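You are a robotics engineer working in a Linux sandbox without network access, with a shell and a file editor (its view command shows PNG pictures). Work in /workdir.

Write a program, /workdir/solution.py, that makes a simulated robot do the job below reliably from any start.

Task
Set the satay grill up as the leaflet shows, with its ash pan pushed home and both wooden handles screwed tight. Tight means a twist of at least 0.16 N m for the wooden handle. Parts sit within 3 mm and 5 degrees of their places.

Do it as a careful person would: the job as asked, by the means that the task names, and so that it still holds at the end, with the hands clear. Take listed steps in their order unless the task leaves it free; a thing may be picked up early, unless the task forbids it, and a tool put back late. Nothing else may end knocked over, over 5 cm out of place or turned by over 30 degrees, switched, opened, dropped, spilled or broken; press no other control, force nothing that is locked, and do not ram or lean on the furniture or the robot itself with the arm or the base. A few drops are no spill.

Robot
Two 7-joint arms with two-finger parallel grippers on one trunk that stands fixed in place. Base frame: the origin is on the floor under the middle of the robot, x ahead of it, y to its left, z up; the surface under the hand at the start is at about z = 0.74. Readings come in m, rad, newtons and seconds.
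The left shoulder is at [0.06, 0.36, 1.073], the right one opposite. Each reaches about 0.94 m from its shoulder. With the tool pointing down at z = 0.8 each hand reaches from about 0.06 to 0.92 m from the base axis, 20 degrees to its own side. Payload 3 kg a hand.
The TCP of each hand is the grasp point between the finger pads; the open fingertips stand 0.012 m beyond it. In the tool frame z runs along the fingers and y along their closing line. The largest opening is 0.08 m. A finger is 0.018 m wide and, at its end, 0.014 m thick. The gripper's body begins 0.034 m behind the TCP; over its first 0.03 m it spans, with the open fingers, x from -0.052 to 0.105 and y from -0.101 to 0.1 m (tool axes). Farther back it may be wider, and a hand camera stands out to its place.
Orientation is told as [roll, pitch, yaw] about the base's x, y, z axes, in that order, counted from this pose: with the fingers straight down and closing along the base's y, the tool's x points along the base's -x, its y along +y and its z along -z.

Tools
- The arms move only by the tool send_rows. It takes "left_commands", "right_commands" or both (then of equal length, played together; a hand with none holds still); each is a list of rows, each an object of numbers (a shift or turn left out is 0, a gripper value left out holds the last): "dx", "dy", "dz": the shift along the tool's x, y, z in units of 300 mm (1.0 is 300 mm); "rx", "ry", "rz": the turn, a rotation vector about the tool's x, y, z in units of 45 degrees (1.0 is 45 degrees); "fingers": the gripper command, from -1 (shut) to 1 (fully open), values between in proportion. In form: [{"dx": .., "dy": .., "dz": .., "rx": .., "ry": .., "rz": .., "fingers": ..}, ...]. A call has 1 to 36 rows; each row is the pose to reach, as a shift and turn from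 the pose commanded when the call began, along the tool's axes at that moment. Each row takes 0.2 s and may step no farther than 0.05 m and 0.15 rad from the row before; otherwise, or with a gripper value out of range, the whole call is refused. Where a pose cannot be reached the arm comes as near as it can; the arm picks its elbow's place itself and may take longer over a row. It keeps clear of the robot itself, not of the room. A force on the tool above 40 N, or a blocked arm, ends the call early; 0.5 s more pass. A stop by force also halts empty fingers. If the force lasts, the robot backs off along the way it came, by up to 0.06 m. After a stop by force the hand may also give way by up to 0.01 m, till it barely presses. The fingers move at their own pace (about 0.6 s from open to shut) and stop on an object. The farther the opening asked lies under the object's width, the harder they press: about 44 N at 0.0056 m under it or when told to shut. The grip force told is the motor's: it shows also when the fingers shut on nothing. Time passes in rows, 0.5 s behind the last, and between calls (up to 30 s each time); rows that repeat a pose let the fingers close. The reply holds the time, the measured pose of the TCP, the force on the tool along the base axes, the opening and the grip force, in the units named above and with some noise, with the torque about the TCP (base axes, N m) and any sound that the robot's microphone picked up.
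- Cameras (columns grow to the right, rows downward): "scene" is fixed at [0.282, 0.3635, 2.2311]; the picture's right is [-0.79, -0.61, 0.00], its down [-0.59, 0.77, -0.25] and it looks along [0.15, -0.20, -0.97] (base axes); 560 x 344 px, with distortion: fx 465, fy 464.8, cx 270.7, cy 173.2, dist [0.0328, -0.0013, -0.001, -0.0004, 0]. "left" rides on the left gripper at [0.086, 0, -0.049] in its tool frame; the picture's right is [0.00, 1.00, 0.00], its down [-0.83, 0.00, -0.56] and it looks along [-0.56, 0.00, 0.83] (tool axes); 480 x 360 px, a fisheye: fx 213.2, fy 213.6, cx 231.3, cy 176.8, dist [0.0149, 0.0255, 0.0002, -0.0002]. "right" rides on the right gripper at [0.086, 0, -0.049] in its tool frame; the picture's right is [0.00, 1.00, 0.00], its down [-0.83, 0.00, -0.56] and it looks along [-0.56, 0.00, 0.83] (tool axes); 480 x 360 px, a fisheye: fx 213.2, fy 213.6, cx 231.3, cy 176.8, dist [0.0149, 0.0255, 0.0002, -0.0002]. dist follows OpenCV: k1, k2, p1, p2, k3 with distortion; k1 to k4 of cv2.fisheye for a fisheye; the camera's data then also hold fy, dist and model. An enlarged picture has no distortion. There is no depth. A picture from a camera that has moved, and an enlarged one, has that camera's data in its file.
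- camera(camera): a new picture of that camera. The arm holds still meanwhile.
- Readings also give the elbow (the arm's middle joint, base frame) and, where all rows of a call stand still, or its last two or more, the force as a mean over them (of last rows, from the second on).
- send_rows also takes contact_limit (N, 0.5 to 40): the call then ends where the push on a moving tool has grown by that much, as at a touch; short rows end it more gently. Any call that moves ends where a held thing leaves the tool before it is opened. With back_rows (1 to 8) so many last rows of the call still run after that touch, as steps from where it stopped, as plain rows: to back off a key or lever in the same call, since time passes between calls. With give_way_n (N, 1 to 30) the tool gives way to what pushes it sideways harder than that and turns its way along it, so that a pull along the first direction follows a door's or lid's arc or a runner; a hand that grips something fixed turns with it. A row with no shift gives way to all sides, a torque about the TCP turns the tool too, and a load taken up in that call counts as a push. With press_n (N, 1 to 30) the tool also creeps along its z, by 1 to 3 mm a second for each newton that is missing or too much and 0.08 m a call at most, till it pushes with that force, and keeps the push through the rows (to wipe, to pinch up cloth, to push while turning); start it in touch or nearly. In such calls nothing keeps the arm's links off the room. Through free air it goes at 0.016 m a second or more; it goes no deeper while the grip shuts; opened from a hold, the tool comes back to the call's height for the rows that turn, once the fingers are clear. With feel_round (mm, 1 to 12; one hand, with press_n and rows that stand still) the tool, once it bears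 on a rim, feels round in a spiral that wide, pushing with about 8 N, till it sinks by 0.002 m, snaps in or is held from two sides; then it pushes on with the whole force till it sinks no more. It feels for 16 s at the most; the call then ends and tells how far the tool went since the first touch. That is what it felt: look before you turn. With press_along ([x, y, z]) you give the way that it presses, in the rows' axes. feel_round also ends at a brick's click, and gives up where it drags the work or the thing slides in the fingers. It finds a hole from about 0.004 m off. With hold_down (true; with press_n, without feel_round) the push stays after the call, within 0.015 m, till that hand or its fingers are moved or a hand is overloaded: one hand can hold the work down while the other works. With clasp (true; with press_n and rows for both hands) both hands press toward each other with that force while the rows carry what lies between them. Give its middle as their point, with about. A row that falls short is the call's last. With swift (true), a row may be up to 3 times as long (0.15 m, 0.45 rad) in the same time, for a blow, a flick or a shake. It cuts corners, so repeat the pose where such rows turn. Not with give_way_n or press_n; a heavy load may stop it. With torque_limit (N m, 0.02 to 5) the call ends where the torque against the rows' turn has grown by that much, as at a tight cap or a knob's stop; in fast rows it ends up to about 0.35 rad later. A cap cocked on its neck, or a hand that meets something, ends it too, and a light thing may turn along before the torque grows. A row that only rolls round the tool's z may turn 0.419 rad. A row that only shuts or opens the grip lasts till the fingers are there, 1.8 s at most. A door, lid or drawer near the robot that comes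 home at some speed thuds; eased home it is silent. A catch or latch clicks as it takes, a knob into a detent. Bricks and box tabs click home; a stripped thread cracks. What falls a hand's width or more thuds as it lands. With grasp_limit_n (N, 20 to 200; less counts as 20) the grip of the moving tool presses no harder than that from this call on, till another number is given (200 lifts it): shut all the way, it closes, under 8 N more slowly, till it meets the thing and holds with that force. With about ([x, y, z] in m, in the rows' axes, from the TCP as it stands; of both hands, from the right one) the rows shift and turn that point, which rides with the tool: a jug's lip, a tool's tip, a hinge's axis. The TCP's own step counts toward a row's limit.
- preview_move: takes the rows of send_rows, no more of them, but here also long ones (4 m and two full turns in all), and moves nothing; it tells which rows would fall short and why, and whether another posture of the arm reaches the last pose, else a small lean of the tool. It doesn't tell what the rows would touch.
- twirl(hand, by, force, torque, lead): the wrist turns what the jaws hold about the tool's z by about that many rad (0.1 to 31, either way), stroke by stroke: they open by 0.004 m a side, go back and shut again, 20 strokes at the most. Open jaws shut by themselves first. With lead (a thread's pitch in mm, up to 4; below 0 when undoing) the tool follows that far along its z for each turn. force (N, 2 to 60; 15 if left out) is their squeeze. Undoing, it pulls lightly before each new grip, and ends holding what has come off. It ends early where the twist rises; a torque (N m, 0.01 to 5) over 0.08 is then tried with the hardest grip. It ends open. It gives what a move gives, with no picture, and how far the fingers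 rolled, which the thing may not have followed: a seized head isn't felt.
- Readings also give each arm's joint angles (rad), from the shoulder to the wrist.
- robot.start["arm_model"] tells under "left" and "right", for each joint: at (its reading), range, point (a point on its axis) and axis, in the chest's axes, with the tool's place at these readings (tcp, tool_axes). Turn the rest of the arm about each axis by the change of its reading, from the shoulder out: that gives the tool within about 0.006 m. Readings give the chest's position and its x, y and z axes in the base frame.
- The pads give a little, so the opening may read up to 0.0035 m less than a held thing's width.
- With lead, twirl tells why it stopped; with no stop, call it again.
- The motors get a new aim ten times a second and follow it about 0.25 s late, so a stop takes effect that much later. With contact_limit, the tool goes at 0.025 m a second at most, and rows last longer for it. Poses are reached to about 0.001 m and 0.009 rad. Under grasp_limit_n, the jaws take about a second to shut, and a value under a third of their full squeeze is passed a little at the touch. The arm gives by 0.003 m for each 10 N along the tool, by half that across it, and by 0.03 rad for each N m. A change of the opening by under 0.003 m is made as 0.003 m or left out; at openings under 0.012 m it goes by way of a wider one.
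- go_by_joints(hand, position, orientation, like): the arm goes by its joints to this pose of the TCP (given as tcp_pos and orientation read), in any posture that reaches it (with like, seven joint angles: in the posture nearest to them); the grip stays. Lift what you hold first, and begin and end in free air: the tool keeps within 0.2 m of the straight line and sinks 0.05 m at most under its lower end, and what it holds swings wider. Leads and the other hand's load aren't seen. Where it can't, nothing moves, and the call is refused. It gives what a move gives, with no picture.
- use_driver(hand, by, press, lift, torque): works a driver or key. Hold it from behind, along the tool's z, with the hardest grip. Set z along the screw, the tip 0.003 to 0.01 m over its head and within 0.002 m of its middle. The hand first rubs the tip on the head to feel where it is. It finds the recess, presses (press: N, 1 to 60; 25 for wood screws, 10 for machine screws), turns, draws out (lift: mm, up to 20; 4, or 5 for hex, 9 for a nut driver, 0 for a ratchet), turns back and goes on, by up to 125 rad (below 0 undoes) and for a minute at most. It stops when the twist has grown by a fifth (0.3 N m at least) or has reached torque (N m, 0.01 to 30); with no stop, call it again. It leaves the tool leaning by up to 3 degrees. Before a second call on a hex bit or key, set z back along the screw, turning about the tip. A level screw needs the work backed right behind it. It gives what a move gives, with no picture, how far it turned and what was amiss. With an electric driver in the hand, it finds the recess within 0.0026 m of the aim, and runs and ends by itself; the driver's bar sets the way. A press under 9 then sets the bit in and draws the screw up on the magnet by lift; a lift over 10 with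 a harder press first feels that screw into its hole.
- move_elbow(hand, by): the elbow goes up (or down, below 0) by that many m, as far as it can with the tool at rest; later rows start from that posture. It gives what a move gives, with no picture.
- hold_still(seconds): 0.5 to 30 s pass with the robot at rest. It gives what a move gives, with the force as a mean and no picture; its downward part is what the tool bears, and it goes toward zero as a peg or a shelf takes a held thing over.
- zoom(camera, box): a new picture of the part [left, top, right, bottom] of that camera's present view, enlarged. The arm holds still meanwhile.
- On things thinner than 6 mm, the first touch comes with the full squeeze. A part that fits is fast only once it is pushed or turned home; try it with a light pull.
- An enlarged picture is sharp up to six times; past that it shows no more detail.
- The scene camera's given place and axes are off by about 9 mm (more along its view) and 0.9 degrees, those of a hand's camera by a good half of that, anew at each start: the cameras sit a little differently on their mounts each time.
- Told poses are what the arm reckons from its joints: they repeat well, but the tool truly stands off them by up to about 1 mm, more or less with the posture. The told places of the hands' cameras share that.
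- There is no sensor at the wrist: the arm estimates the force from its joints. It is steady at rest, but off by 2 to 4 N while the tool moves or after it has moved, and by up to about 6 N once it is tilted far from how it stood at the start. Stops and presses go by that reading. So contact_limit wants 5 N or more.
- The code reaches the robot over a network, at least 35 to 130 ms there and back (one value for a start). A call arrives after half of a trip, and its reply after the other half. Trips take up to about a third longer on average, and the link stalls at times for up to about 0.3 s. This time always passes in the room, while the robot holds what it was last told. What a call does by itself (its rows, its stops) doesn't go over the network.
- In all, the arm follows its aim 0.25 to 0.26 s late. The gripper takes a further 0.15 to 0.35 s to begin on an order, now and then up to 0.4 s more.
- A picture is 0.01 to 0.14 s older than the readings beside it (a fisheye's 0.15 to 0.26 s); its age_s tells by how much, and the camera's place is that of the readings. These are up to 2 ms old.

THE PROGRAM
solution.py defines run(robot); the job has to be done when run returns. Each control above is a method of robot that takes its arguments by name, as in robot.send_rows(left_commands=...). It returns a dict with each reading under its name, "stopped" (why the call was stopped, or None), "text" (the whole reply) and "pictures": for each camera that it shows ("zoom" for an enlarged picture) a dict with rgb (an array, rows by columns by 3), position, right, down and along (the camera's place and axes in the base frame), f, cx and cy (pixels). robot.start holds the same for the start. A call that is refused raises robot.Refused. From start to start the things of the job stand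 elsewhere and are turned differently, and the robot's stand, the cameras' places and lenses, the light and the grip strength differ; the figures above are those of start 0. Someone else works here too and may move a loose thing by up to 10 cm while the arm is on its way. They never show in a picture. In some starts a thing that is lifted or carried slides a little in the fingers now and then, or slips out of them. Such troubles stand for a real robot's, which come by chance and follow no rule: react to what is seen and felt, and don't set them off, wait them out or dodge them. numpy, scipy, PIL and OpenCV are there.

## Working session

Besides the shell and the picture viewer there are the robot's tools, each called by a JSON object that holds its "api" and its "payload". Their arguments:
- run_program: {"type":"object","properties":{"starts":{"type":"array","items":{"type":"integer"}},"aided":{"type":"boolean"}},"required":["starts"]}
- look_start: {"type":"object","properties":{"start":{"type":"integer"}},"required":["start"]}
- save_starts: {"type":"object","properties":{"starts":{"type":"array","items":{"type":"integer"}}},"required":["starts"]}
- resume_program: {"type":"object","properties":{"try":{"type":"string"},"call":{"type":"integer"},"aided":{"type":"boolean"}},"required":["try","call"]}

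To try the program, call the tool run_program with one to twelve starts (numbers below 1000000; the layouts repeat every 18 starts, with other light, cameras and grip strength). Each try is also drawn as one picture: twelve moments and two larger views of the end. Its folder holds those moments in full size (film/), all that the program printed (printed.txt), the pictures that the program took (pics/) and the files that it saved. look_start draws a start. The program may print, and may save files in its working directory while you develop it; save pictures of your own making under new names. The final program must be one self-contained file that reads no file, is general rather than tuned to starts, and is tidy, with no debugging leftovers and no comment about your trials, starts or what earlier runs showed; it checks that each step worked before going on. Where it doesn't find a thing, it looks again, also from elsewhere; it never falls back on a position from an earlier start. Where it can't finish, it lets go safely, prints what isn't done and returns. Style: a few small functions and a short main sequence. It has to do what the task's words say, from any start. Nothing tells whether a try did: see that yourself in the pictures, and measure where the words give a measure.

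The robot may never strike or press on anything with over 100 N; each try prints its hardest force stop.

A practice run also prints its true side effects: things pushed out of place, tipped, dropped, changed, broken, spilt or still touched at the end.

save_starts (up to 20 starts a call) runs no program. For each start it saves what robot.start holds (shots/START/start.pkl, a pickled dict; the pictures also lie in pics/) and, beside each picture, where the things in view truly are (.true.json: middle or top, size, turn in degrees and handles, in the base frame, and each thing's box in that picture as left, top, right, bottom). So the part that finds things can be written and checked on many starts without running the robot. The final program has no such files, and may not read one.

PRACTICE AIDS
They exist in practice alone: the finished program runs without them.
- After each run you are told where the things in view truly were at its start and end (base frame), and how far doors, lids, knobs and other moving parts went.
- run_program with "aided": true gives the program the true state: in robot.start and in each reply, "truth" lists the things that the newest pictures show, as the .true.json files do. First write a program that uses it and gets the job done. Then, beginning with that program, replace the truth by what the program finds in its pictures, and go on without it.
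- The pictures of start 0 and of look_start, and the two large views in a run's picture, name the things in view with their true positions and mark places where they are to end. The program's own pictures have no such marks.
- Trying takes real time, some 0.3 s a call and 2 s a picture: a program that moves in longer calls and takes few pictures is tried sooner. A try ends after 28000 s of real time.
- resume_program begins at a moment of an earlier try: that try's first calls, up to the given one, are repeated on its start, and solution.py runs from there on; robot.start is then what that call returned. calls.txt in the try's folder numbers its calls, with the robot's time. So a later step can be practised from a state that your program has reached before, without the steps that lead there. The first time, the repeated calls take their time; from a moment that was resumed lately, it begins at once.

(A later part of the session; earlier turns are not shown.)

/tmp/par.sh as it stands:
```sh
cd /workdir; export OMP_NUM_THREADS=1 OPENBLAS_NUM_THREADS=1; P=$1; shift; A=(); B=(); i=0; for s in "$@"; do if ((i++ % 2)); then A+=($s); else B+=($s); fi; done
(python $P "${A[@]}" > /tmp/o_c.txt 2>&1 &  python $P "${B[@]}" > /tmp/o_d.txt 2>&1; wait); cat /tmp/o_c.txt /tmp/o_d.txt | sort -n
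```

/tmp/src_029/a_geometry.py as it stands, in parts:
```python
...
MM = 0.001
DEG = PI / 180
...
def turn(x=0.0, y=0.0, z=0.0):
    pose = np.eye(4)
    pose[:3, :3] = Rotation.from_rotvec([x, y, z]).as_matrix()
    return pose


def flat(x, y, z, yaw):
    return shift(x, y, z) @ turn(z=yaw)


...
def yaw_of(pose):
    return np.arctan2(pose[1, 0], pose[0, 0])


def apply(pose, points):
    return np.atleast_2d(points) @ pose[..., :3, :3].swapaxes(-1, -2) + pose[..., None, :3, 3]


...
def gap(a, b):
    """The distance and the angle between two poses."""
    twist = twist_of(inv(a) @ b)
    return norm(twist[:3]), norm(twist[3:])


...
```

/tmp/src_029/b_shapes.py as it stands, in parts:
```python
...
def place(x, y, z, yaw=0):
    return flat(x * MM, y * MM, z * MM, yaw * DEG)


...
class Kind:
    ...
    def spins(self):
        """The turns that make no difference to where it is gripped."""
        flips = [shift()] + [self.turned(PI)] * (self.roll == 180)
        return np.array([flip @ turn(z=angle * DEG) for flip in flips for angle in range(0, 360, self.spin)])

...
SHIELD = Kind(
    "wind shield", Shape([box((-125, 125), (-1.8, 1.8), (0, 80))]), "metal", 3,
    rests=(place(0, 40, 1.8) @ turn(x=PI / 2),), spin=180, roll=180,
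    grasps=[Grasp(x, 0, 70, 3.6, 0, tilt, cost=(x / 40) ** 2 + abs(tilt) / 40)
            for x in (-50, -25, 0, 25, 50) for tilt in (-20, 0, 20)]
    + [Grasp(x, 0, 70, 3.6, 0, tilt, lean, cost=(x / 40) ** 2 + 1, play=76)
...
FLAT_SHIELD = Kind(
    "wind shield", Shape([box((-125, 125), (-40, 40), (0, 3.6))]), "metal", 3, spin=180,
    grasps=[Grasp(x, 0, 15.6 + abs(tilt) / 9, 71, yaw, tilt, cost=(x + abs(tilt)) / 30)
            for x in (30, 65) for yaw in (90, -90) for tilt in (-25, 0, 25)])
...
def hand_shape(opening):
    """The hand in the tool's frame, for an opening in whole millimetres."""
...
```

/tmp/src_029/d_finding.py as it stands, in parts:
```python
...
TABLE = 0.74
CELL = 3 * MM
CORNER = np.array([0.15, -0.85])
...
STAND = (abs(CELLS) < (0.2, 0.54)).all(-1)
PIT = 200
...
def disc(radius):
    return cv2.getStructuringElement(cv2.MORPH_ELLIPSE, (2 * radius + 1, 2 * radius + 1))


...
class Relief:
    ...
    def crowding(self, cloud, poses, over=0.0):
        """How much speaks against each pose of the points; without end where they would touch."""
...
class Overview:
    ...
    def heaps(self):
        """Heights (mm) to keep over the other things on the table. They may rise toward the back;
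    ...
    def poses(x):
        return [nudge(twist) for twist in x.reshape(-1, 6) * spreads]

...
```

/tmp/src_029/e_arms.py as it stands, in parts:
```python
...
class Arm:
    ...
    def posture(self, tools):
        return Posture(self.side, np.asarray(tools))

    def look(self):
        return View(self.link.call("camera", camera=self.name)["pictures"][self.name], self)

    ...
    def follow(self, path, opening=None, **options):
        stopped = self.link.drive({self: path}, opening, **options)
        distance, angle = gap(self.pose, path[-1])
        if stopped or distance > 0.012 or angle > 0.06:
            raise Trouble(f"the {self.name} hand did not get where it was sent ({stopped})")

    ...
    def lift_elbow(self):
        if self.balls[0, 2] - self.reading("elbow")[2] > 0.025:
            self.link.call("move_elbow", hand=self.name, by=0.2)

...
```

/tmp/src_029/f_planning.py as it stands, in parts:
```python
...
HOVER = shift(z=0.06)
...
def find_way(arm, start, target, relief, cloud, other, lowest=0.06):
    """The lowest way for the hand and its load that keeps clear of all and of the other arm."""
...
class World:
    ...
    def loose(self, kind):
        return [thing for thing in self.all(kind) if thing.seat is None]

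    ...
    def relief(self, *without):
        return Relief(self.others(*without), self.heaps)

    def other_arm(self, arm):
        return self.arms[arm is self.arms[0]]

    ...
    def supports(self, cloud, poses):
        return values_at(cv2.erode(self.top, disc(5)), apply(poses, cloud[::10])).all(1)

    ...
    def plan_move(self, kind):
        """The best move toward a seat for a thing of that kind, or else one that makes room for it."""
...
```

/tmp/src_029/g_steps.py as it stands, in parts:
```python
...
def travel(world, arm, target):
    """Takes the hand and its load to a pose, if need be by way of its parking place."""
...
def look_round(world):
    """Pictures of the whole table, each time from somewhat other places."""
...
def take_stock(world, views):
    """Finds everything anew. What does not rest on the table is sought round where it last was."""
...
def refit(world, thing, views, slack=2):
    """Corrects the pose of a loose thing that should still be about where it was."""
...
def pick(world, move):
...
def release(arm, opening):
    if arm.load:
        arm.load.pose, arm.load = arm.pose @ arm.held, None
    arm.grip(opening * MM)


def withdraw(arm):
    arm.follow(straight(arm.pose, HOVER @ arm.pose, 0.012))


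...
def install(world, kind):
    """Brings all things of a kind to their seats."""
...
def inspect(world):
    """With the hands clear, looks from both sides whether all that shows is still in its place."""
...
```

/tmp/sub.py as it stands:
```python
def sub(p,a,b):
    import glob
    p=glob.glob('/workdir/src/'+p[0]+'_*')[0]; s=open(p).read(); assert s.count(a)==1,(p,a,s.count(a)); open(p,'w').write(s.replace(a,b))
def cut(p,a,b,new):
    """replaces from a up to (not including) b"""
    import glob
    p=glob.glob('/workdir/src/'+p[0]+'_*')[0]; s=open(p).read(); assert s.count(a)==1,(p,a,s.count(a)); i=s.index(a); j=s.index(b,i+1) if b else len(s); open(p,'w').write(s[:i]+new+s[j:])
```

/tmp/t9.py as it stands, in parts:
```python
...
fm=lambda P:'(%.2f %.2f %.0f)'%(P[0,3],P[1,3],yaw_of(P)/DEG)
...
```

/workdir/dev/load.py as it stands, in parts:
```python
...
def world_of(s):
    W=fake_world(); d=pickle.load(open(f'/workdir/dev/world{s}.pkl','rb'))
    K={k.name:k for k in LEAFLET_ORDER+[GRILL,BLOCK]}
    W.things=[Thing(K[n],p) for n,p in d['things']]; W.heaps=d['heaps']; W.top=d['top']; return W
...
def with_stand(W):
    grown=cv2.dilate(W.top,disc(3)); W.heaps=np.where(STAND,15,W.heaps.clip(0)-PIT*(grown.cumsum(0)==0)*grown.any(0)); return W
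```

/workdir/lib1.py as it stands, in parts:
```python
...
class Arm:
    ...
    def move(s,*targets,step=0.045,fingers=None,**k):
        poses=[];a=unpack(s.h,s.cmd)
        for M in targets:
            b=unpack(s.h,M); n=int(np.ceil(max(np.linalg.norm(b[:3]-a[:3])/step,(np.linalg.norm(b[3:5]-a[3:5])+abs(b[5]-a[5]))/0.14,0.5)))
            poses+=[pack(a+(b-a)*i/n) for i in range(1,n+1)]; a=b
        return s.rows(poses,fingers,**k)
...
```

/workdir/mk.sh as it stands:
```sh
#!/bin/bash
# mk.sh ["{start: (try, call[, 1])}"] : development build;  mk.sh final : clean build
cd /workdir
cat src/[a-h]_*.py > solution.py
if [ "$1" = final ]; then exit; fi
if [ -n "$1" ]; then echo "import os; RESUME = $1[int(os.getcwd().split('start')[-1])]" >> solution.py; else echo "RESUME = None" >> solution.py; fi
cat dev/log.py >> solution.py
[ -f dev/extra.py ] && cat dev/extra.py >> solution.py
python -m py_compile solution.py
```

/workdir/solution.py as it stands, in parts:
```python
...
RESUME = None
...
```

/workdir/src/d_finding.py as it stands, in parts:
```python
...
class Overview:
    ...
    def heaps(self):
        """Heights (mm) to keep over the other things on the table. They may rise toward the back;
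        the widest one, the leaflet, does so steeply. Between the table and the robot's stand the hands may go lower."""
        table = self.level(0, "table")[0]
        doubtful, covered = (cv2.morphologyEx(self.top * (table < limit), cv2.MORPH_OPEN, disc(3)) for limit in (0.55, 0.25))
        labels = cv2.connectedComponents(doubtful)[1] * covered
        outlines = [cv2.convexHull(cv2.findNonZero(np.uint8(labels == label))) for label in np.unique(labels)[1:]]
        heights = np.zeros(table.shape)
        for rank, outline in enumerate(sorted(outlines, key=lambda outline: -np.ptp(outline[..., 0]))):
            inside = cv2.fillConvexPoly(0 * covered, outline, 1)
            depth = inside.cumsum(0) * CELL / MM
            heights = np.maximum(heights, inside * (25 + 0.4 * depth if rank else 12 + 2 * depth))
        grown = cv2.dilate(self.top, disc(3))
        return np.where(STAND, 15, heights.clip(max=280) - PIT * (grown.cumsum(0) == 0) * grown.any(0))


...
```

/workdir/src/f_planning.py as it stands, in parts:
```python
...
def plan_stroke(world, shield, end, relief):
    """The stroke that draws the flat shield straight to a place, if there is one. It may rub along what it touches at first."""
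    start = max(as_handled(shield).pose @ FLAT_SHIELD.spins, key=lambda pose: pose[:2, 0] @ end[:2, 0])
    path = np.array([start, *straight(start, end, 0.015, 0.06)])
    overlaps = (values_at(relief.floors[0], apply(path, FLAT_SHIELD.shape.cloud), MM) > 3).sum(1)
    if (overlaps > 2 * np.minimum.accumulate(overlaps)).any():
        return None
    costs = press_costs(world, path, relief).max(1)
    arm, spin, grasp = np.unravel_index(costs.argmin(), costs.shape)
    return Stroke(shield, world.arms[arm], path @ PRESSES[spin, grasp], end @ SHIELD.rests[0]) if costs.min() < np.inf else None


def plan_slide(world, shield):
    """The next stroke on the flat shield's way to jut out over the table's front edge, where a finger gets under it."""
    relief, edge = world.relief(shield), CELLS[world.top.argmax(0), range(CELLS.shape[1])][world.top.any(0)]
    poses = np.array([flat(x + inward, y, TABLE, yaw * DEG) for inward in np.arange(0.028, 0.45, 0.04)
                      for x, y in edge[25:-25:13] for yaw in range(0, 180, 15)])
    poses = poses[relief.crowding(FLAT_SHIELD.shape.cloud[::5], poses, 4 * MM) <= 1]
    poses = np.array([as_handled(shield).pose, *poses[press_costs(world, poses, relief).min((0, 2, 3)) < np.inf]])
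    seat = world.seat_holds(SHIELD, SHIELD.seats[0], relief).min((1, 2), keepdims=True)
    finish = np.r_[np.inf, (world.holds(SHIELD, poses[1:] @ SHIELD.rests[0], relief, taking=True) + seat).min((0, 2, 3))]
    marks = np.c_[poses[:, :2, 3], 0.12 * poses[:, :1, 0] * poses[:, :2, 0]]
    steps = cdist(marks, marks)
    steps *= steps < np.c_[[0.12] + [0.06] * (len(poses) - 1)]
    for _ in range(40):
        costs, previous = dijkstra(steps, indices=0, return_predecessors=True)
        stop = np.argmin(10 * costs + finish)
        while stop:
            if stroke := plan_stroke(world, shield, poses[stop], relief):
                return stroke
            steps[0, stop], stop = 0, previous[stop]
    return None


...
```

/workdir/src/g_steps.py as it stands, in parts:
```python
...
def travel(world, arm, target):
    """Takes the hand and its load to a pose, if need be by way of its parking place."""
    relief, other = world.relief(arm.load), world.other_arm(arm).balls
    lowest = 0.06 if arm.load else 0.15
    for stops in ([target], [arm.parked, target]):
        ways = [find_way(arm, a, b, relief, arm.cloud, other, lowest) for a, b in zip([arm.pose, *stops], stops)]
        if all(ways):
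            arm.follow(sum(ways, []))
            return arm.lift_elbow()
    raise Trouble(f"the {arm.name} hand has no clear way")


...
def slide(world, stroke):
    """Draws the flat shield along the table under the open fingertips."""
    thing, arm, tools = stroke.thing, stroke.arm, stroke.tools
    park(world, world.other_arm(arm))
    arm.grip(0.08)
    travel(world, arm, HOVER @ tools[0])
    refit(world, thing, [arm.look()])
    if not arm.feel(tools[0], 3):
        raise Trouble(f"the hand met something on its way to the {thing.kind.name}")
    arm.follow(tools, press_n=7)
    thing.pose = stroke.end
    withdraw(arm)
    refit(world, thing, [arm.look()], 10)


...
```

```bash
cd /workdir && cat > /tmp/e1.py <<'EOF'
exec(open('/tmp/sub.py').read())
sub('d', """        grown = cv2.dilate(self.top, disc(3))
        return np.where(STAND, 15, heights.clip(max=280) - PIT * (grown.cumsum(0) == 0) * grown.any(0))
""", """        front = cv2.dilate(self.top, disc(3)).argmax(0)
        front[front == 0] = np.median(front[front > 0])
        return np.where(STAND, 15, heights.clip(max=280) - PIT * (np.c_[:len(heights)] < front))
""")
sub('g', """            return arm.lift_elbow()
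    raise Trouble""", """            return arm.lift_elbow()
    arm.mishaps.append(target)
    raise Trouble""")
sub('g', "arm.follow(tools, press_n=7)", "arm.follow(tools, press_n=12)")
sub('f', """    if (overlaps > 2 * np.minimum.accumulate(overlaps)).any():
""", """    if gap(start, end)[1] > 0.65 or (overlaps > 2 * np.minimum.accumulate(overlaps)).any():
""")
sub('f', "0.12 * poses[:, :1, 0] * poses[:, :2, 0]]", "0.2 * poses[:, :1, 0] * poses[:, :2, 0]]")
sub('f', "[[0.12] + [0.06] * (len(poses) - 1)]", "[[0.12] + [0.07] * (len(poses) - 1)]")
EOF
python /tmp/e1.py; cat dev/shuffle.py dev/load.py; bash /tmp/par.sh /tmp/u7.py $(seq 0 17)
```

```text
def shuffled(n):
    if n<18: return world_of(n)
    r=np.random.default_rng(n); W=world_of(r.integers(18)); O=world_of(r.integers(18))
    corner=lambda w:np.array([np.flatnonzero(w.top.any(1))[0],np.flatnonzero(w.top.any(0))[0]])
    d=corner(O)-corner(W); W.top=np.roll(W.top,d,(0,1)); W.heaps=np.roll(W.heaps,d,(0,1))
    for t in W.things: t.pose=shift(*d*CELL)@t.pose
    group=lambda t:[x for x in W.things if x.kind in(SHIELD,BLOCK)] if t.kind is SHIELD else [t]
    def attempt(t,slide,yaw,flip=0):
        G=group(t); R=W.relief(*G); top=cv2.erode(W.top,disc(1))
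        for _ in range(30):
            c=shift(*apply(t.pose,t.kind.shape.cloud).mean(0)); M=shift(*r.uniform(-slide,slide,2))@c@turn(z=flip*PI+r.uniform(-yaw,yaw)*DEG)@inv(c)
            P=np.vstack([apply(M@x.pose,x.kind.shape.cloud) for x in G])
            if (values_at(R.floors[-1],P,MM)<=3).all() and values_at(top,P).all():
                for x in G: x.pose=M@x.pose
                return
    attempt(W.grill,0.02,5,r.random()<0.2)
    for t in W.things[1:]:
        if t.kind is not BLOCK: attempt(t,0.02,180 if t.kind in(HANDLE,POT,LID) else 25 if t.kind in(LOG,SHIELD) else 6,t.kind is PAN and r.random()<0.12)
    if r.random()<0.4:
        t=r.choice([t for t in W.things if t.kind not in(GRILL,BLOCK,SHIELD)]); attempt(t,0.08,20)
    return W
import sys,pickle,time,glob; sys.path.insert(0,'/workdir')
def source(parts='abcdefgh'): return ''.join(open(f).read() for f in sorted(glob.glob('/workdir/src/[%s]_*.py'%parts)))
def survey(s): return pickle.load(open(f'/workdir/runs/012_start{s}/survey.pkl' if s<9 else f'/workdir/runs/013_start{s+18}/survey.pkl','rb'))
from PIL import Image
def sheet(ims,name,cols=3,rot=True):
    import numpy as np
    ims=[i[::-1,::-1] if rot else i for i in ims]
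    h=max(i.shape[0] for i in ims); w=max(i.shape[1] for i in ims)
    ims=[np.pad(i,((0,h-i.shape[0]),(0,w-i.shape[1]),(0,0))) for i in ims]
    while len(ims)%cols: ims.append(np.zeros_like(ims[0]))
    Image.fromarray(np.vstack([np.hstack(ims[i:i+cols]) for i in range(0,len(ims),cols)])).save(name)
def true_pose(t):
    n=t['name'].split()[-1]; P=flat(*t['centre'][:2],t['foot_top_z'][0],t['yaw']*DEG)
    if n=='grill': return n,GRILL,P@shift(y=0.0295)
    if n=='pan': return n,PAN,P@shift(y=-0.033)
    if n=='handle': return n,HANDLE,(flat(*t['centre'],t['yaw']*DEG)@turn(y=-PI/2) if t['tilt']>45 else flat(*t['centre'],0))@shift(z=-0.0265)
    if n=='block': return n,BLOCK,P@turn(z=PI/2)
    S=dict(grate=GRATE,log=LOG,bar=BAR,shield=SHIELD,pot=POT,lid=LID).get(n)
    return n,S,P
def all_truth(D):
    T={}
    for v in D:
        for t in v.get('truth') or []: T[(t['name'],tuple(t['centre']))]=t
    return [x for x in map(true_pose,T.values()) if x[1]]
class FakeArm:
    def __init__(s,name): import numpy as np; s.name=name; s.side=1 if name=='left' else -1; s.mount_error=np.eye(4); s.hand=hand_shape(80); s.table_tint=None; s.mount=shift(0.086,0,-0.049)@turn(y=-0.597)@turn(z=PI/2); s.pose=np.eye(4)
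def views_of(s,tags=('park',0,1,2,3,4)):
    A={n:FakeArm(n) for n in('left','right')}; D=[v for v in survey(s) if v['tag'] in tags]
    return [View(v['pic'],A[v['hand']]) for v in D],list(A.values()),all_truth([v for v in survey(s) if v['tag']!='leaflet'])
def world_of(s):
    W=fake_world(); d=pickle.load(open(f'/workdir/dev/world{s}.pkl','rb'))
    K={k.name:k for k in LEAFLET_ORDER+[GRILL,BLOCK]}
    W.things=[Thing(K[n],p) for n,p in d['things']]; W.heaps=d['heaps']; W.top=d['top']; return W
def draw_world(W,label=''):
    R=W.relief(); h=R.floors[0][::3,::3].astype(float).clip(0); im=cv2.applyColorMap((np.sqrt(h/280)*255).clip(0,255).astype(np.uint8),cv2.COLORMAP_TURBO)[...,::-1].copy(); im[(W.top==0)&(h<4)]=40
    im=im[::-1,::-1][20:300,40:580].copy(); cv2.putText(im,str(label),(5,25),0,0.8,(255,255,255),2); return im
def load_pic(path):
    import json, numpy as np
    d=json.load(open(path.replace('.png','.json'))); d['rgb']=np.array(Image.open(path).convert('RGB')); return d
def overlay(view,bodies,box=None,k=3):
    import numpy as np, cv2
    im=cv2.resize(view.picture['rgb'],None,fx=k,fy=k,interpolation=cv2.INTER_CUBIC); im=(255*(im/255.)**0.7).astype(np.uint8)
    for (shape,pose),col in zip(bodies,[(255,0,0),(0,255,0),(0,255,255),(255,0,255),(255,255,0)]*4):
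        P=inv(view.pose)@pose; i=shape.outline(inv(P)[:3,3]); pts=apply(P,shape.points[i]); pts=pts[pts[:,2]>0.005]
        for u,v in (view.pixels(pts)+0.5)*k-0.5: cv2.circle(im,(int(round(u)),int(round(v))),1,col,-1)
    return im if box is None else im[box[1]*k:box[3]*k,box[0]*k:box[2]*k]
def run_views(run):
    """{call: View} for a run, with its calibration, and the fits that it made"""
    import numpy as np, os
    d=f'/workdir/runs/{run}'; calls=[int(l.split()[0]) for l in open(d+'/calls.txt') if l.split()[-1]=='camera']
    pics=[p for p in sorted(glob.glob(d+'/pics/*.png')) if not os.path.basename(p).startswith('000') and 'zoom' not in p]
    st=pickle.load(open(sorted(glob.glob(d+'/state*.pkl'))[0],'rb')); A={}
    for n,(m,t) in zip(('left','right'),st['arms']): A[n]=FakeArm(n); A[n].mount_error=m; A[n].table_tint=t
    class Lazy(dict):
        def __missing__(s,c):
            p=pics[calls.index(c)]; s[c]=View(load_pic(p),A[p.split('_')[-1][:-4]]); return s[c]
    V=Lazy(); V.calls=calls
    return V,pickle.load(open(d+'/fits.pkl','rb'))
def run_fits(run):
    """views, and fits as dicts with the true centre"""
    import re, numpy as np
    V,F=run_views(run); K={k.name:k for k in LEAFLET_ORDER+[GRILL,BLOCK]}; out=[]
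    L=[l for l in open(f'/workdir/runs/{run}/log.txt') if '    fit ' in l]; assert len(L)==len(F)
    for f,l in zip(F,L):
        m=re.search(r'err (\[.*?\]) tilt (\S+)/\S+ yaw (\S+)/',l); k=K[f[1]]
        out.append(dict(call=f[0],kind=k,init=f[2],pose=f[3],axes=f[4],spread=f[5],who=l.split()[3],n=len(f[6]),more=f[8:],
            true=None if not m else apply(f[3],k.shape.middle)[0]-np.array(eval(m[1]))*MM,tilt=m and float(m[2]),yaw=m and float(m[3])))
    return V,out
def recalibrate(run,V):
    G=pickle.load(open(sorted(glob.glob(f'/workdir/runs/{run}/state*.pkl'))[0],'rb'))['things'][0][1]
    W=[V[c] for c in V.calls[:12]]
    for v in W: v.hand=(hand_shape(80),v.tool)
    G,q,E=calibrate(W,G); G,q,E=max((G,q,E),calibrate(W,G),key=lambda r:r[1])
    for a,e in E.items(): a.mount_error=e
    return G

class Run:
    """A run of the newer log format: its views by call, and its fits with views, blocks and truth."""
    def __init__(s,run):
        import re, os, numpy as np
        s.d=d=f'/workdir/runs/{run}'; s.K={k.name:k for k in LEAFLET_ORDER+[GRILL,BLOCK]}
        s.calls=[int(l.split()[0]) for l in open(d+'/calls.txt') if l.split()[-1] in('camera','zoom')]
        s.pics=[p for p in sorted(glob.glob(d+'/pics/*.png')) if not os.path.basename(p).startswith('000')]
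        s.calls=s.calls[-len(s.pics):]
        F=pickle.load(open(d+'/fits.pkl','rb')) or []; L=[l for l in open(d+'/log.txt') if '    fit ' in l]; assert len(L)==len(F); s.fits=[]; s.cache={}
        for f,l in zip(F,L):
            m=re.search(r'err (\[.*?\]) tilt (\S+)/\S+ yaw (\S+)/',l); k=s.K[f[1]]
            s.fits.append(dict(call=f[0],kind=k,init=f[2],pose=f[3],axes=f[4],spread=f[5],who=l.split()[3],poses=f[6],tools=f[7],blocks=f[8],q=float(l.split(' q ')[1].split()[0]),
                true=None if not m else apply(f[3],k.shape.middle)[0]-np.array(eval(m[1]))*MM,tilt=m and float(m[2]),yaw=m and float(m[3])))
    def picture(s,c): return load_pic(s.pics[s.calls.index(c)])
    def blocks(s,f): return [(s.K[n].shape if isinstance(n,str) else hand_shape(n),P) for n,P in f['blocks']]
    def views(s,f):
        import numpy as np
        out=[]; i=s.calls.index(f['call'])
        for P,T in zip(f['poses'],f['tools']):
            c=min(s.calls[max(0,i-1):i+1][::-1],key=lambda c:round(norm(np.array(s.picture(c)['position'])-(T@FakeArm('left').mount)[:3,3]),3))
            a=FakeArm('left'); v=View(s.picture(c),a); a.mount_error=inv(v.told)@P
            hands=[(n,B) for n,B in f['blocks'] if not isinstance(n,str) and norm(B[:3,3]-T[:3,3])<0.003]
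            v.hand=(hand_shape(hands[0][0] if hands else f['kind'].grasps[0].opening//2*2 if f['kind'].grasps else 14),T); out.append(v)
        return out
    def at(s,call,who=None): return [f for f in s.fits if f['call']==call and who in(None,f['who'])][-1]

def first_views(run):
    R=Run(run); A={n:FakeArm(n) for n in('left','right')}
    V=[View(load_pic(p),A[p.split('_')[-1][:-4]]) for p in R.pics[:12]]
    st=pickle.load(open(sorted(glob.glob(R.d+'/state*.pkl'))[0],'rb'))
    return R,V,A,st

def fake_view(pic,arm):
    arm.pose=camera_pose(pic)@inv(arm.mount); return View(pic,arm)
def survey_at(run,call):
    """The 12 views of the survey that begins after that call, and the last state before it."""
    import os
    R=Run(run); A={n:FakeArm(n) for n in('left','right')}; S=sorted(glob.glob(R.d+'/state*.pkl'),key=lambda p:int(p.split('state')[-1][:-4]))
    before=[p for p in S if int(p.split('state')[-1][:-4])<=call] or S[:1]; st=pickle.load(open(before[-1],'rb'))
    for n,(m,t) in zip(A,st['arms']): A[n].mount_error=m; A[n].table_tint=t
    i=[c>call for c in R.calls].index(True)
    V=[fake_view(load_pic(p),A[p.split('_')[-1][:-4]]) for p in R.pics[i:i+12]]
    return V,[Thing(R.K[n],p,None if k is None else R.K[n].seats[k]) for n,p,k in st['things']]

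def fake_world(V=None,things=(),heaps=None,top=None):
    W=World.__new__(World); W.link=None; W.fallen=[]; W.things=list(things); W.heaps=np.zeros(CELLS.shape[:2]) if heaps is None else heaps.astype(float); W.top=top; W.arms=[]
    for name,side in(('left',1),('right',-1)):
        old=[v.arm for v in V or [] if v.arm.name==name]
        a=old[0] if old else FakeArm(name); a.load=None; a.mishaps=[]
        a.parked=flat(0.48,0.03+side*0.6,1.04,-side*1.15)@DOWN@turn(y=-0.35); a.posture=lambda t,side=side:Posture(side,np.asarray(t)); a.parked_balls=a.posture(a.parked).balls; a.pose=a.parked
        W.arms.append(a)
    return W
def state_of(run,call,after=False):
    d=f'/workdir/runs/{run}'; S=sorted(glob.glob(d+'/state*.pkl'),key=lambda p:int(p.split('state')[-1][:-4])); n=lambda p:int(p.split('state')[-1][:-4])
    return pickle.load(open([p for p in S if n(p)>call][0] if after else ([p for p in S if n(p)<=call] or S[:1])[-1],'rb'))
def with_stand(W):
    grown=cv2.dilate(W.top,disc(3)); W.heaps=np.where(STAND,15,W.heaps.clip(0)-PIT*(grown.cumsum(0)==0)*grown.any(0)); return W
0 OK edge .43 (.69 .42 165) slideL(.53 .46 165) slideL(.45 .46 165) shL23 27s
1 OK edge .38 (.65 .33 171) slideL(.40 .37 165) shL23 16s
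2 OK edge .47 (.71 .47 0) slideL(.50 .43 30) shL0 17s
3 OK edge .38 (.58 .49 134) slideL(.41 .49 150) shL28 20s
4 OK edge .42 (.67 .47 170) slideL(.45 .48 165) shL23 19s
5 OK edge .47 (.78 .38 7) slideL(.58 .37 15) slideL(.50 .37 15) shL24 25s
6 OK edge .38 (.60 .43 40) slideL(.49 .37 30) slideL(.41 .37 15) shL24 30s
7 OK edge .43 (.65 .45 8) slideL(.45 .43 15) shL24 18s
8 OK edge .43 (.72 .52 155) slideL(.45 .52 150) shL28 20s
9 OK edge .32 (.60 .32 -167) slideL(.35 .34 15) shL24 17s
10 OK edge .53 (.68 .36 0) slideL(.55 .37 165) shL23 14s
11 OK edge .47 (.69 .43 158) slideL(.50 .43 165) shL23 17s
12 OK edge .38 (.54 .45 -171) slideL(.41 .44 15) shL24 19s
13 OK edge .43 (.59 .28 -166) slideL(.45 .27 15) shL24 16s
14 OK edge .38 (.70 .29 -172) slideL(.41 .29 15) shL24 16s
15 OK edge .42 (.71 .37 173) slideL(.45 .42 165) shL23 18s
16 OK edge .38 (.68 .29 -37) slideL(.57 .38 135) slideL(.41 .38 135) shL28 22s
17 OK edge .32 (.49 .46 164) slideL(.35 .45 15) shL24 15s
```

```bash
cd /workdir && python - <<'EOF'
s=open('dev/load.py').read()
s=s.replace("grown=cv2.dilate(W.top,disc(3)); W.heaps=np.where(STAND,15,W.heaps.clip(0)-PIT*(grown.cumsum(0)==0)*grown.any(0)); return W",
"front=cv2.dilate(W.top,disc(3)).argmax(0); front[front==0]=np.median(front[front>0]); W.heaps=np.where(STAND,15,W.heaps.clip(0)-PIT*(np.c_[:len(W.heaps)]<front)); return W")
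open('dev/load.py','w').write(s)
EOF
cat > dev/laydown.py <<'EOF'

def lay_plan(world, sh, arm, start, held, cloud, want):
    R = world.relief(sh); edge = CORNER[0] + CELL * np.flatnonzero(world.top.any(1))[0]
    poses = np.array([flat(x, y, TABLE, yaw * DEG) for x in np.arange(0.4, 0.85, 0.025) for y in np.arange(-0.1, 0.65, 0.025) for yaw in range(0, 180, 15)])
    poses = poses[world.supports(FLAT_SHIELD.shape.cloud, poses)]; poses = poses[R.crowding(FLAT_SHIELD.shape.cloud, poses, 4 * MM) <= 1]
    for spot in sorted(poses, key=lambda s: norm(s[:2, 3] - (edge + want[0], want[1])) + 0.05 * abs(np.sin(yaw_of(s) - want[2] * DEG)))[:150]:
        for tilt, a, b in product((25, 40), FLAT_SHIELD.spins, SHIELD.spins[:2]):
            tool = spot @ a @ place(0, 45, 8) @ turn(x=(90 - tilt) * DEG) @ b @ inv(held)
            if arm.posture(tool).slack > 0.2 and find_way(arm, start, tool, R, cloud, world.other_arm(arm).parked_balls):
                return spot, tool
EOF
cat > /tmp/u9.py <<'EOF'
__name__='x'; exec(open('/tmp/t9.py').read()); exec(open('/workdir/dev/laydown.py').read())
for n in map(int,sys.argv[1:]):
    W=with_stand(world_of(n)); sh=W.loose(SHIELD)[0]; m=W.plan_move(SHIELD); out=[]
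    if not m or m.thing is not sh or m.seat is None: print(n,'no direct'); continue
    cloud=np.vstack([hand_shape(4).cloud,apply(inv(m.grasp.pose),SHIELD.shape.cloud)])
    r=lay_plan(W,sh,m.arm,HOVER@m.start@m.grasp.pose,inv(m.grasp.pose),cloud,(0.15,0.5,0))
    if not r: print(n,'no spot'); continue
    sh.pose=r[0]@SHIELD.rests[0]; out.append(fm(r[0]))
    try: install(W,SHIELD); print(n,'OK',' '.join(out),flush=True)
    except Trouble: print(n,'stuck',' '.join(out),flush=True)
EOF
bash /tmp/par.sh /tmp/u9.py $(seq 0 17)
```

```text
0 no spot
1 no spot
2 no direct
3 OK (0.45 0.55 105) slideL(0.41 0.57 75) shL18
4 OK (0.50 0.62 105) slideL(0.45 0.63 75) shL18
5 no direct
6 no spot
7 no spot
8 no spot
9 no spot
10 OK (0.60 0.55 75) slideL(0.55 0.53 45) shL24
11 OK (0.55 0.57 75) slideL(0.50 0.58 60) shL24
12 no spot
13 no spot
14 no spot
15 OK (0.50 0.60 105) slideL(0.45 0.61 75) shL24
16 OK (0.45 0.55 75) slideL(0.41 0.53 60) shL24
17 no spot
```

```bash
cd /workdir && sed -i 's/turn(x=(90 - tilt) \* DEG)/turn(x=tilt * DEG)/' dev/laydown.py && bash /tmp/par.sh /tmp/u9.py $(seq 0 17)
```

```text
0 OK (0.65 0.62 165) slideL(0.53 0.66 0) slideL(0.45 0.66 30) shL0
1 OK (0.55 0.60 165) slideL(0.44 0.61 15) slideL(0.40 0.61 30) shL0
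2 no direct
3 OK (0.50 0.52 45) slideL(0.41 0.53 30) shL0
4 OK (0.53 0.57 75) slideL(0.45 0.59 45) shL22
5 no direct
6 OK (0.53 0.60 0) slideL(0.41 0.61 30) shL0
7 OK (0.58 0.62 0) slideL(0.45 0.62 30) shL0
8 no spot
9 OK (0.50 0.55 165) slideL(0.40 0.61 15) slideL(0.36 0.61 30) shL0
10 OK (0.68 0.55 0) slideL(0.55 0.53 30) shL0
11 OK (0.63 0.62 0) slideL(0.50 0.62 30) shL0
12 OK (0.63 0.62 150) slideL(0.49 0.71 0) slideL(0.41 0.71 30) shL0
13 OK (0.68 0.62 165) slideL(0.53 0.66 0) slideL(0.45 0.66 30) shL0
14 OK (0.53 0.52 15) slideL(0.41 0.52 30) shL0
15 OK (0.58 0.60 45) slideL(0.45 0.58 30) shL0
16 OK (0.53 0.55 15) slideL(0.41 0.53 30) shL0
17 OK (0.68 0.62 135) slideL(0.55 0.72 150) slideL(0.43 0.72 0) slideL(0.35 0.72 30) shL0
```

```bash
cd /workdir && cat dev/laydown.py > dev/extra.py && cat >> dev/extra.py <<'EOF'

_let_go = let_go
def let_go(world):
    _let_go(world); _state['n'] = _state.get('n', 0) + 1
    if _state['n'] >= 3: raise RuntimeError('enough')
_set_up = set_up
def set_up(world):
    if RESUME: return _set_up(world)
    take_stock(world, look_round(world))
    if not _state.get('dropped'):
        sh = world.loose(SHIELD)[0]; move = world.plan_move(SHIELD); arm = move.arm; pick(world, move); _state['dropped'] = True
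        spot, tool = lay_plan(world, sh, arm, arm.pose, arm.held, arm.cloud, (0.15, 0.5, 0))
        travel(world, arm, tool); release(arm, 80); withdraw(arm)
        sh.pose = spot @ SHIELD.rests[0]; refit(world, sh, [arm.look()], 12)
    install(world, SHIELD); inspect(world)
EOF
./mk.sh "__import__('collections').defaultdict(lambda:None,{89:('023_start89',637,1)})"
```

```text
(no output)
```

{"api": "run_program", "payload": {"starts": [57,58,63,68], "aided": true}}

```text
start 57: the program ran to its end; ended at 294 s after 116 calls; force stops 0; side effects: none; picture: runs/029_start57/film.png
truly, at the start (base frame, m): satay grill middle [0.702, 0.014, 0.798], turned -89.0 degrees; ash pan middle [0.463, 0.04, 0.752], turned -95.0 degrees; fire grate middle [0.591, 0.361, 0.757], turned -4.0 degrees; charcoal log middle [0.412, 0.304, 0.757], turned -98.0 degrees; skewer bar middle [0.662, -0.44, 0.749], turned 57.0 degrees; charcoal log middle [0.529, 0.226, 0.757], turned -98.0 degrees; skewer bar middle [0.57, -0.234, 0.749], turned 1.0 degrees; wind shield middle [0.685, 0.502, 0.788], turned -33.0 degrees; basting pot middle [0.452, -0.138, 0.764], turned -132.0 degrees; basting pot lid middle [0.501, -0.459, 0.755], turned 103.0 degrees; wooden handle middle [0.77, -0.265, 0.756], turned 110.0 degrees; wooden handle middle [0.442, -0.376, 0.756], turned -3.0 degrees; grill leaflet middle [0.931, 0.14, 0.873], turned -96.0 degrees
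truly, at the end (base frame, m): satay grill middle [0.702, 0.014, 0.798], turned -89.0 degrees; ash pan middle [0.463, 0.04, 0.752], turned -95.0 degrees; fire grate middle [0.591, 0.361, 0.757], turned -4.0 degrees; charcoal log middle [0.412, 0.304, 0.757], turned -98.0 degrees; skewer bar middle [0.662, -0.44, 0.749], turned 57.0 degrees; charcoal log middle [0.529, 0.226, 0.757], turned -98.0 degrees; skewer bar middle [0.57, -0.234, 0.749], turned 1.0 degrees; wind shield middle [0.786, 0.014, 0.856], turned -89.0 degrees; basting pot middle [0.452, -0.138, 0.764], turned -132.0 degrees; basting pot lid middle [0.501, -0.459, 0.755], turned 103.0 degrees; wooden handle middle [0.77, -0.265, 0.756], turned 110.0 degrees; wooden handle middle [0.442, -0.376, 0.756], turned -3.0 degrees; slotted block middle [0.685, 0.502, 0.753], turned -123.0 degrees
the left hand has no clear way

start 58: the program ran to its end; ended at 187 s after 79 calls; force stops 0; side effects: none; picture: runs/029_start58/film.png
truly, at the start (base frame, m): satay grill middle [0.747, 0.127, 0.798], turned -88.0 degrees; ash pan middle [0.511, 0.152, 0.752], turned -90.0 degrees; fire grate middle [0.691, 0.462, 0.757], turned 5.0 degrees; charcoal log middle [0.5, 0.391, 0.757], turned -74.0 degrees; skewer bar middle [0.657, -0.123, 0.749], turned -2.0 degrees; charcoal log middle [0.595, 0.318, 0.757], turned -79.0 degrees; skewer bar middle [0.653, -0.203, 0.749], turned -9.0 degrees; wind shield middle [0.682, 0.603, 0.788], turned -17.0 degrees; basting pot middle [0.534, -0.039, 0.764], turned -150.0 degrees; basting pot lid middle [0.613, -0.285, 0.755], turned -111.0 degrees; wooden handle middle [0.505, -0.355, 0.756], turned -22.0 degrees; wooden handle middle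 [0.739, -0.295, 0.756], turned 176.0 degrees
truly, at the end (base frame, m): satay grill middle [0.747, 0.127, 0.798], turned -88.0 degrees; ash pan middle [0.511, 0.152, 0.752], turned -90.0 degrees; fire grate middle [0.691, 0.462, 0.757], turned 5.0 degrees; charcoal log middle [0.5, 0.391, 0.757], turned -74.0 degrees; skewer bar middle [0.657, -0.123, 0.749], turned -2.0 degrees; charcoal log middle [0.595, 0.318, 0.757], turned -79.0 degrees; skewer bar middle [0.653, -0.203, 0.749], turned -9.0 degrees; wind shield middle [0.831, 0.13, 0.856], turned -87.0 degrees; basting pot middle [0.534, -0.039, 0.764], turned -150.0 degrees; basting pot lid middle [0.613, -0.285, 0.755], turned -111.0 degrees; wooden handle middle [0.505, -0.355, 0.756], turned -22.0 degrees; wooden handle middle [0.739, -0.295, 0.756], turned 176.0 degrees; slotted block middle [0.682, 0.603, 0.753], turned -107.0 degrees

start 63: the program ran to its end; ended at 201 s after 87 calls; force stops 0; side effects: none; picture: runs/029_start63/film.png
truly, at the start (base frame, m): satay grill middle [0.633, 0.063, 0.798], turned -98.0 degrees; ash pan middle [0.405, 0.027, 0.752], turned -92.0 degrees; fire grate middle [0.532, 0.369, 0.757], turned 3.0 degrees; charcoal log middle [0.398, 0.21, 0.757], turned -80.0 degrees; skewer bar middle [0.538, -0.212, 0.749], turned -1.0 degrees; charcoal log middle [0.475, 0.235, 0.757], turned -94.0 degrees; skewer bar middle [0.541, -0.418, 0.749], turned 174.0 degrees; wind shield middle [0.464, 0.48, 0.788], turned -11.0 degrees; basting pot middle [0.389, -0.132, 0.764], turned -141.0 degrees; basting pot lid middle [0.48, -0.271, 0.755], turned 108.0 degrees; wooden handle middle [0.679, -0.262, 0.756], turned -48.0 degrees;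 wooden handle middle [0.578, -0.33, 0.756], turned 44.0 degrees
truly, at the end (base frame, m): satay grill middle [0.633, 0.063, 0.798], turned -98.0 degrees; ash pan middle [0.405, 0.027, 0.752], turned -92.0 degrees; fire grate middle [0.532, 0.369, 0.757], turned 3.0 degrees; charcoal log middle [0.398, 0.21, 0.757], turned -80.0 degrees; skewer bar middle [0.538, -0.212, 0.749], turned -1.0 degrees; charcoal log middle [0.475, 0.235, 0.757], turned -94.0 degrees; skewer bar middle [0.541, -0.418, 0.749], turned 174.0 degrees; wind shield middle [0.716, 0.053, 0.856], turned -98.0 degrees; basting pot middle [0.389, -0.132, 0.764], turned -141.0 degrees; basting pot lid middle [0.48, -0.271, 0.755], turned 108.0 degrees; wooden handle middle [0.679, -0.262, 0.756], turned -48.0 degrees; wooden handle middle [0.578, -0.33, 0.756], turned 44.0 degrees; slotted block middle [0.464, 0.48, 0.753], turned -101.0 degrees

start 68: the program ran to its end; ended at 304 s after 123 calls; force stops 1, the hardest at 40 N; side effects: none; picture: runs/029_start68/film.png
truly, at the start (base frame, m): satay grill middle [0.678, 0.027, 0.798], turned -92.0 degrees; ash pan middle [0.482, -0.016, 0.752], turned -104.0 degrees; fire grate middle [0.596, 0.32, 0.757], turned 0.0 degrees; charcoal log middle [0.419, 0.185, 0.757], turned -89.0 degrees; skewer bar middle [0.579, -0.271, 0.749], turned 4.0 degrees; charcoal log middle [0.413, 0.359, 0.757], turned 82.0 degrees; skewer bar middle [0.596, -0.341, 0.749], turned 3.0 degrees; wind shield middle [0.68, 0.453, 0.788], turned -4.0 degrees; basting pot middle [0.498, -0.205, 0.764], turned 0.0 degrees; basting pot lid middle [0.536, -0.406, 0.755], turned -103.0 degrees; wooden handle middle [0.437, -0.432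, 0.756], turned 147.0 degrees; wooden handle middle [0.675, -0.482, 0.756], turned -128.0 degrees
truly, at the end (base frame, m): satay grill middle [0.678, 0.027, 0.798], turned -92.0 degrees; ash pan middle [0.482, -0.016, 0.752], turned -104.0 degrees; fire grate middle [0.596, 0.32, 0.757], turned 0.0 degrees; charcoal log middle [0.419, 0.185, 0.757], turned -89.0 degrees; skewer bar middle [0.579, -0.271, 0.749], turned 4.0 degrees; charcoal log middle [0.413, 0.359, 0.757], turned 82.0 degrees; skewer bar middle [0.596, -0.341, 0.749], turned 3.0 degrees; wind shield middle [0.762, 0.023, 0.856], turned -92.0 degrees; basting pot middle [0.498, -0.205, 0.764], turned 0.0 degrees; basting pot lid middle [0.536, -0.406, 0.755], turned -103.0 degrees; wooden handle middle [0.437, -0.432, 0.756], turned 147.0 degrees; wooden handle middle [0.675, -0.482, 0.756], turned -128.0 degrees; slotted block middle [0.68, 0.453, 0.753], turned -94.0 degrees
the left hand did not get where it was sent (stopped in row 2 (left hand): the force on the tool passed its limit at 40 N (the readings are from after the stop); the commanded pose is now the measured one)
```

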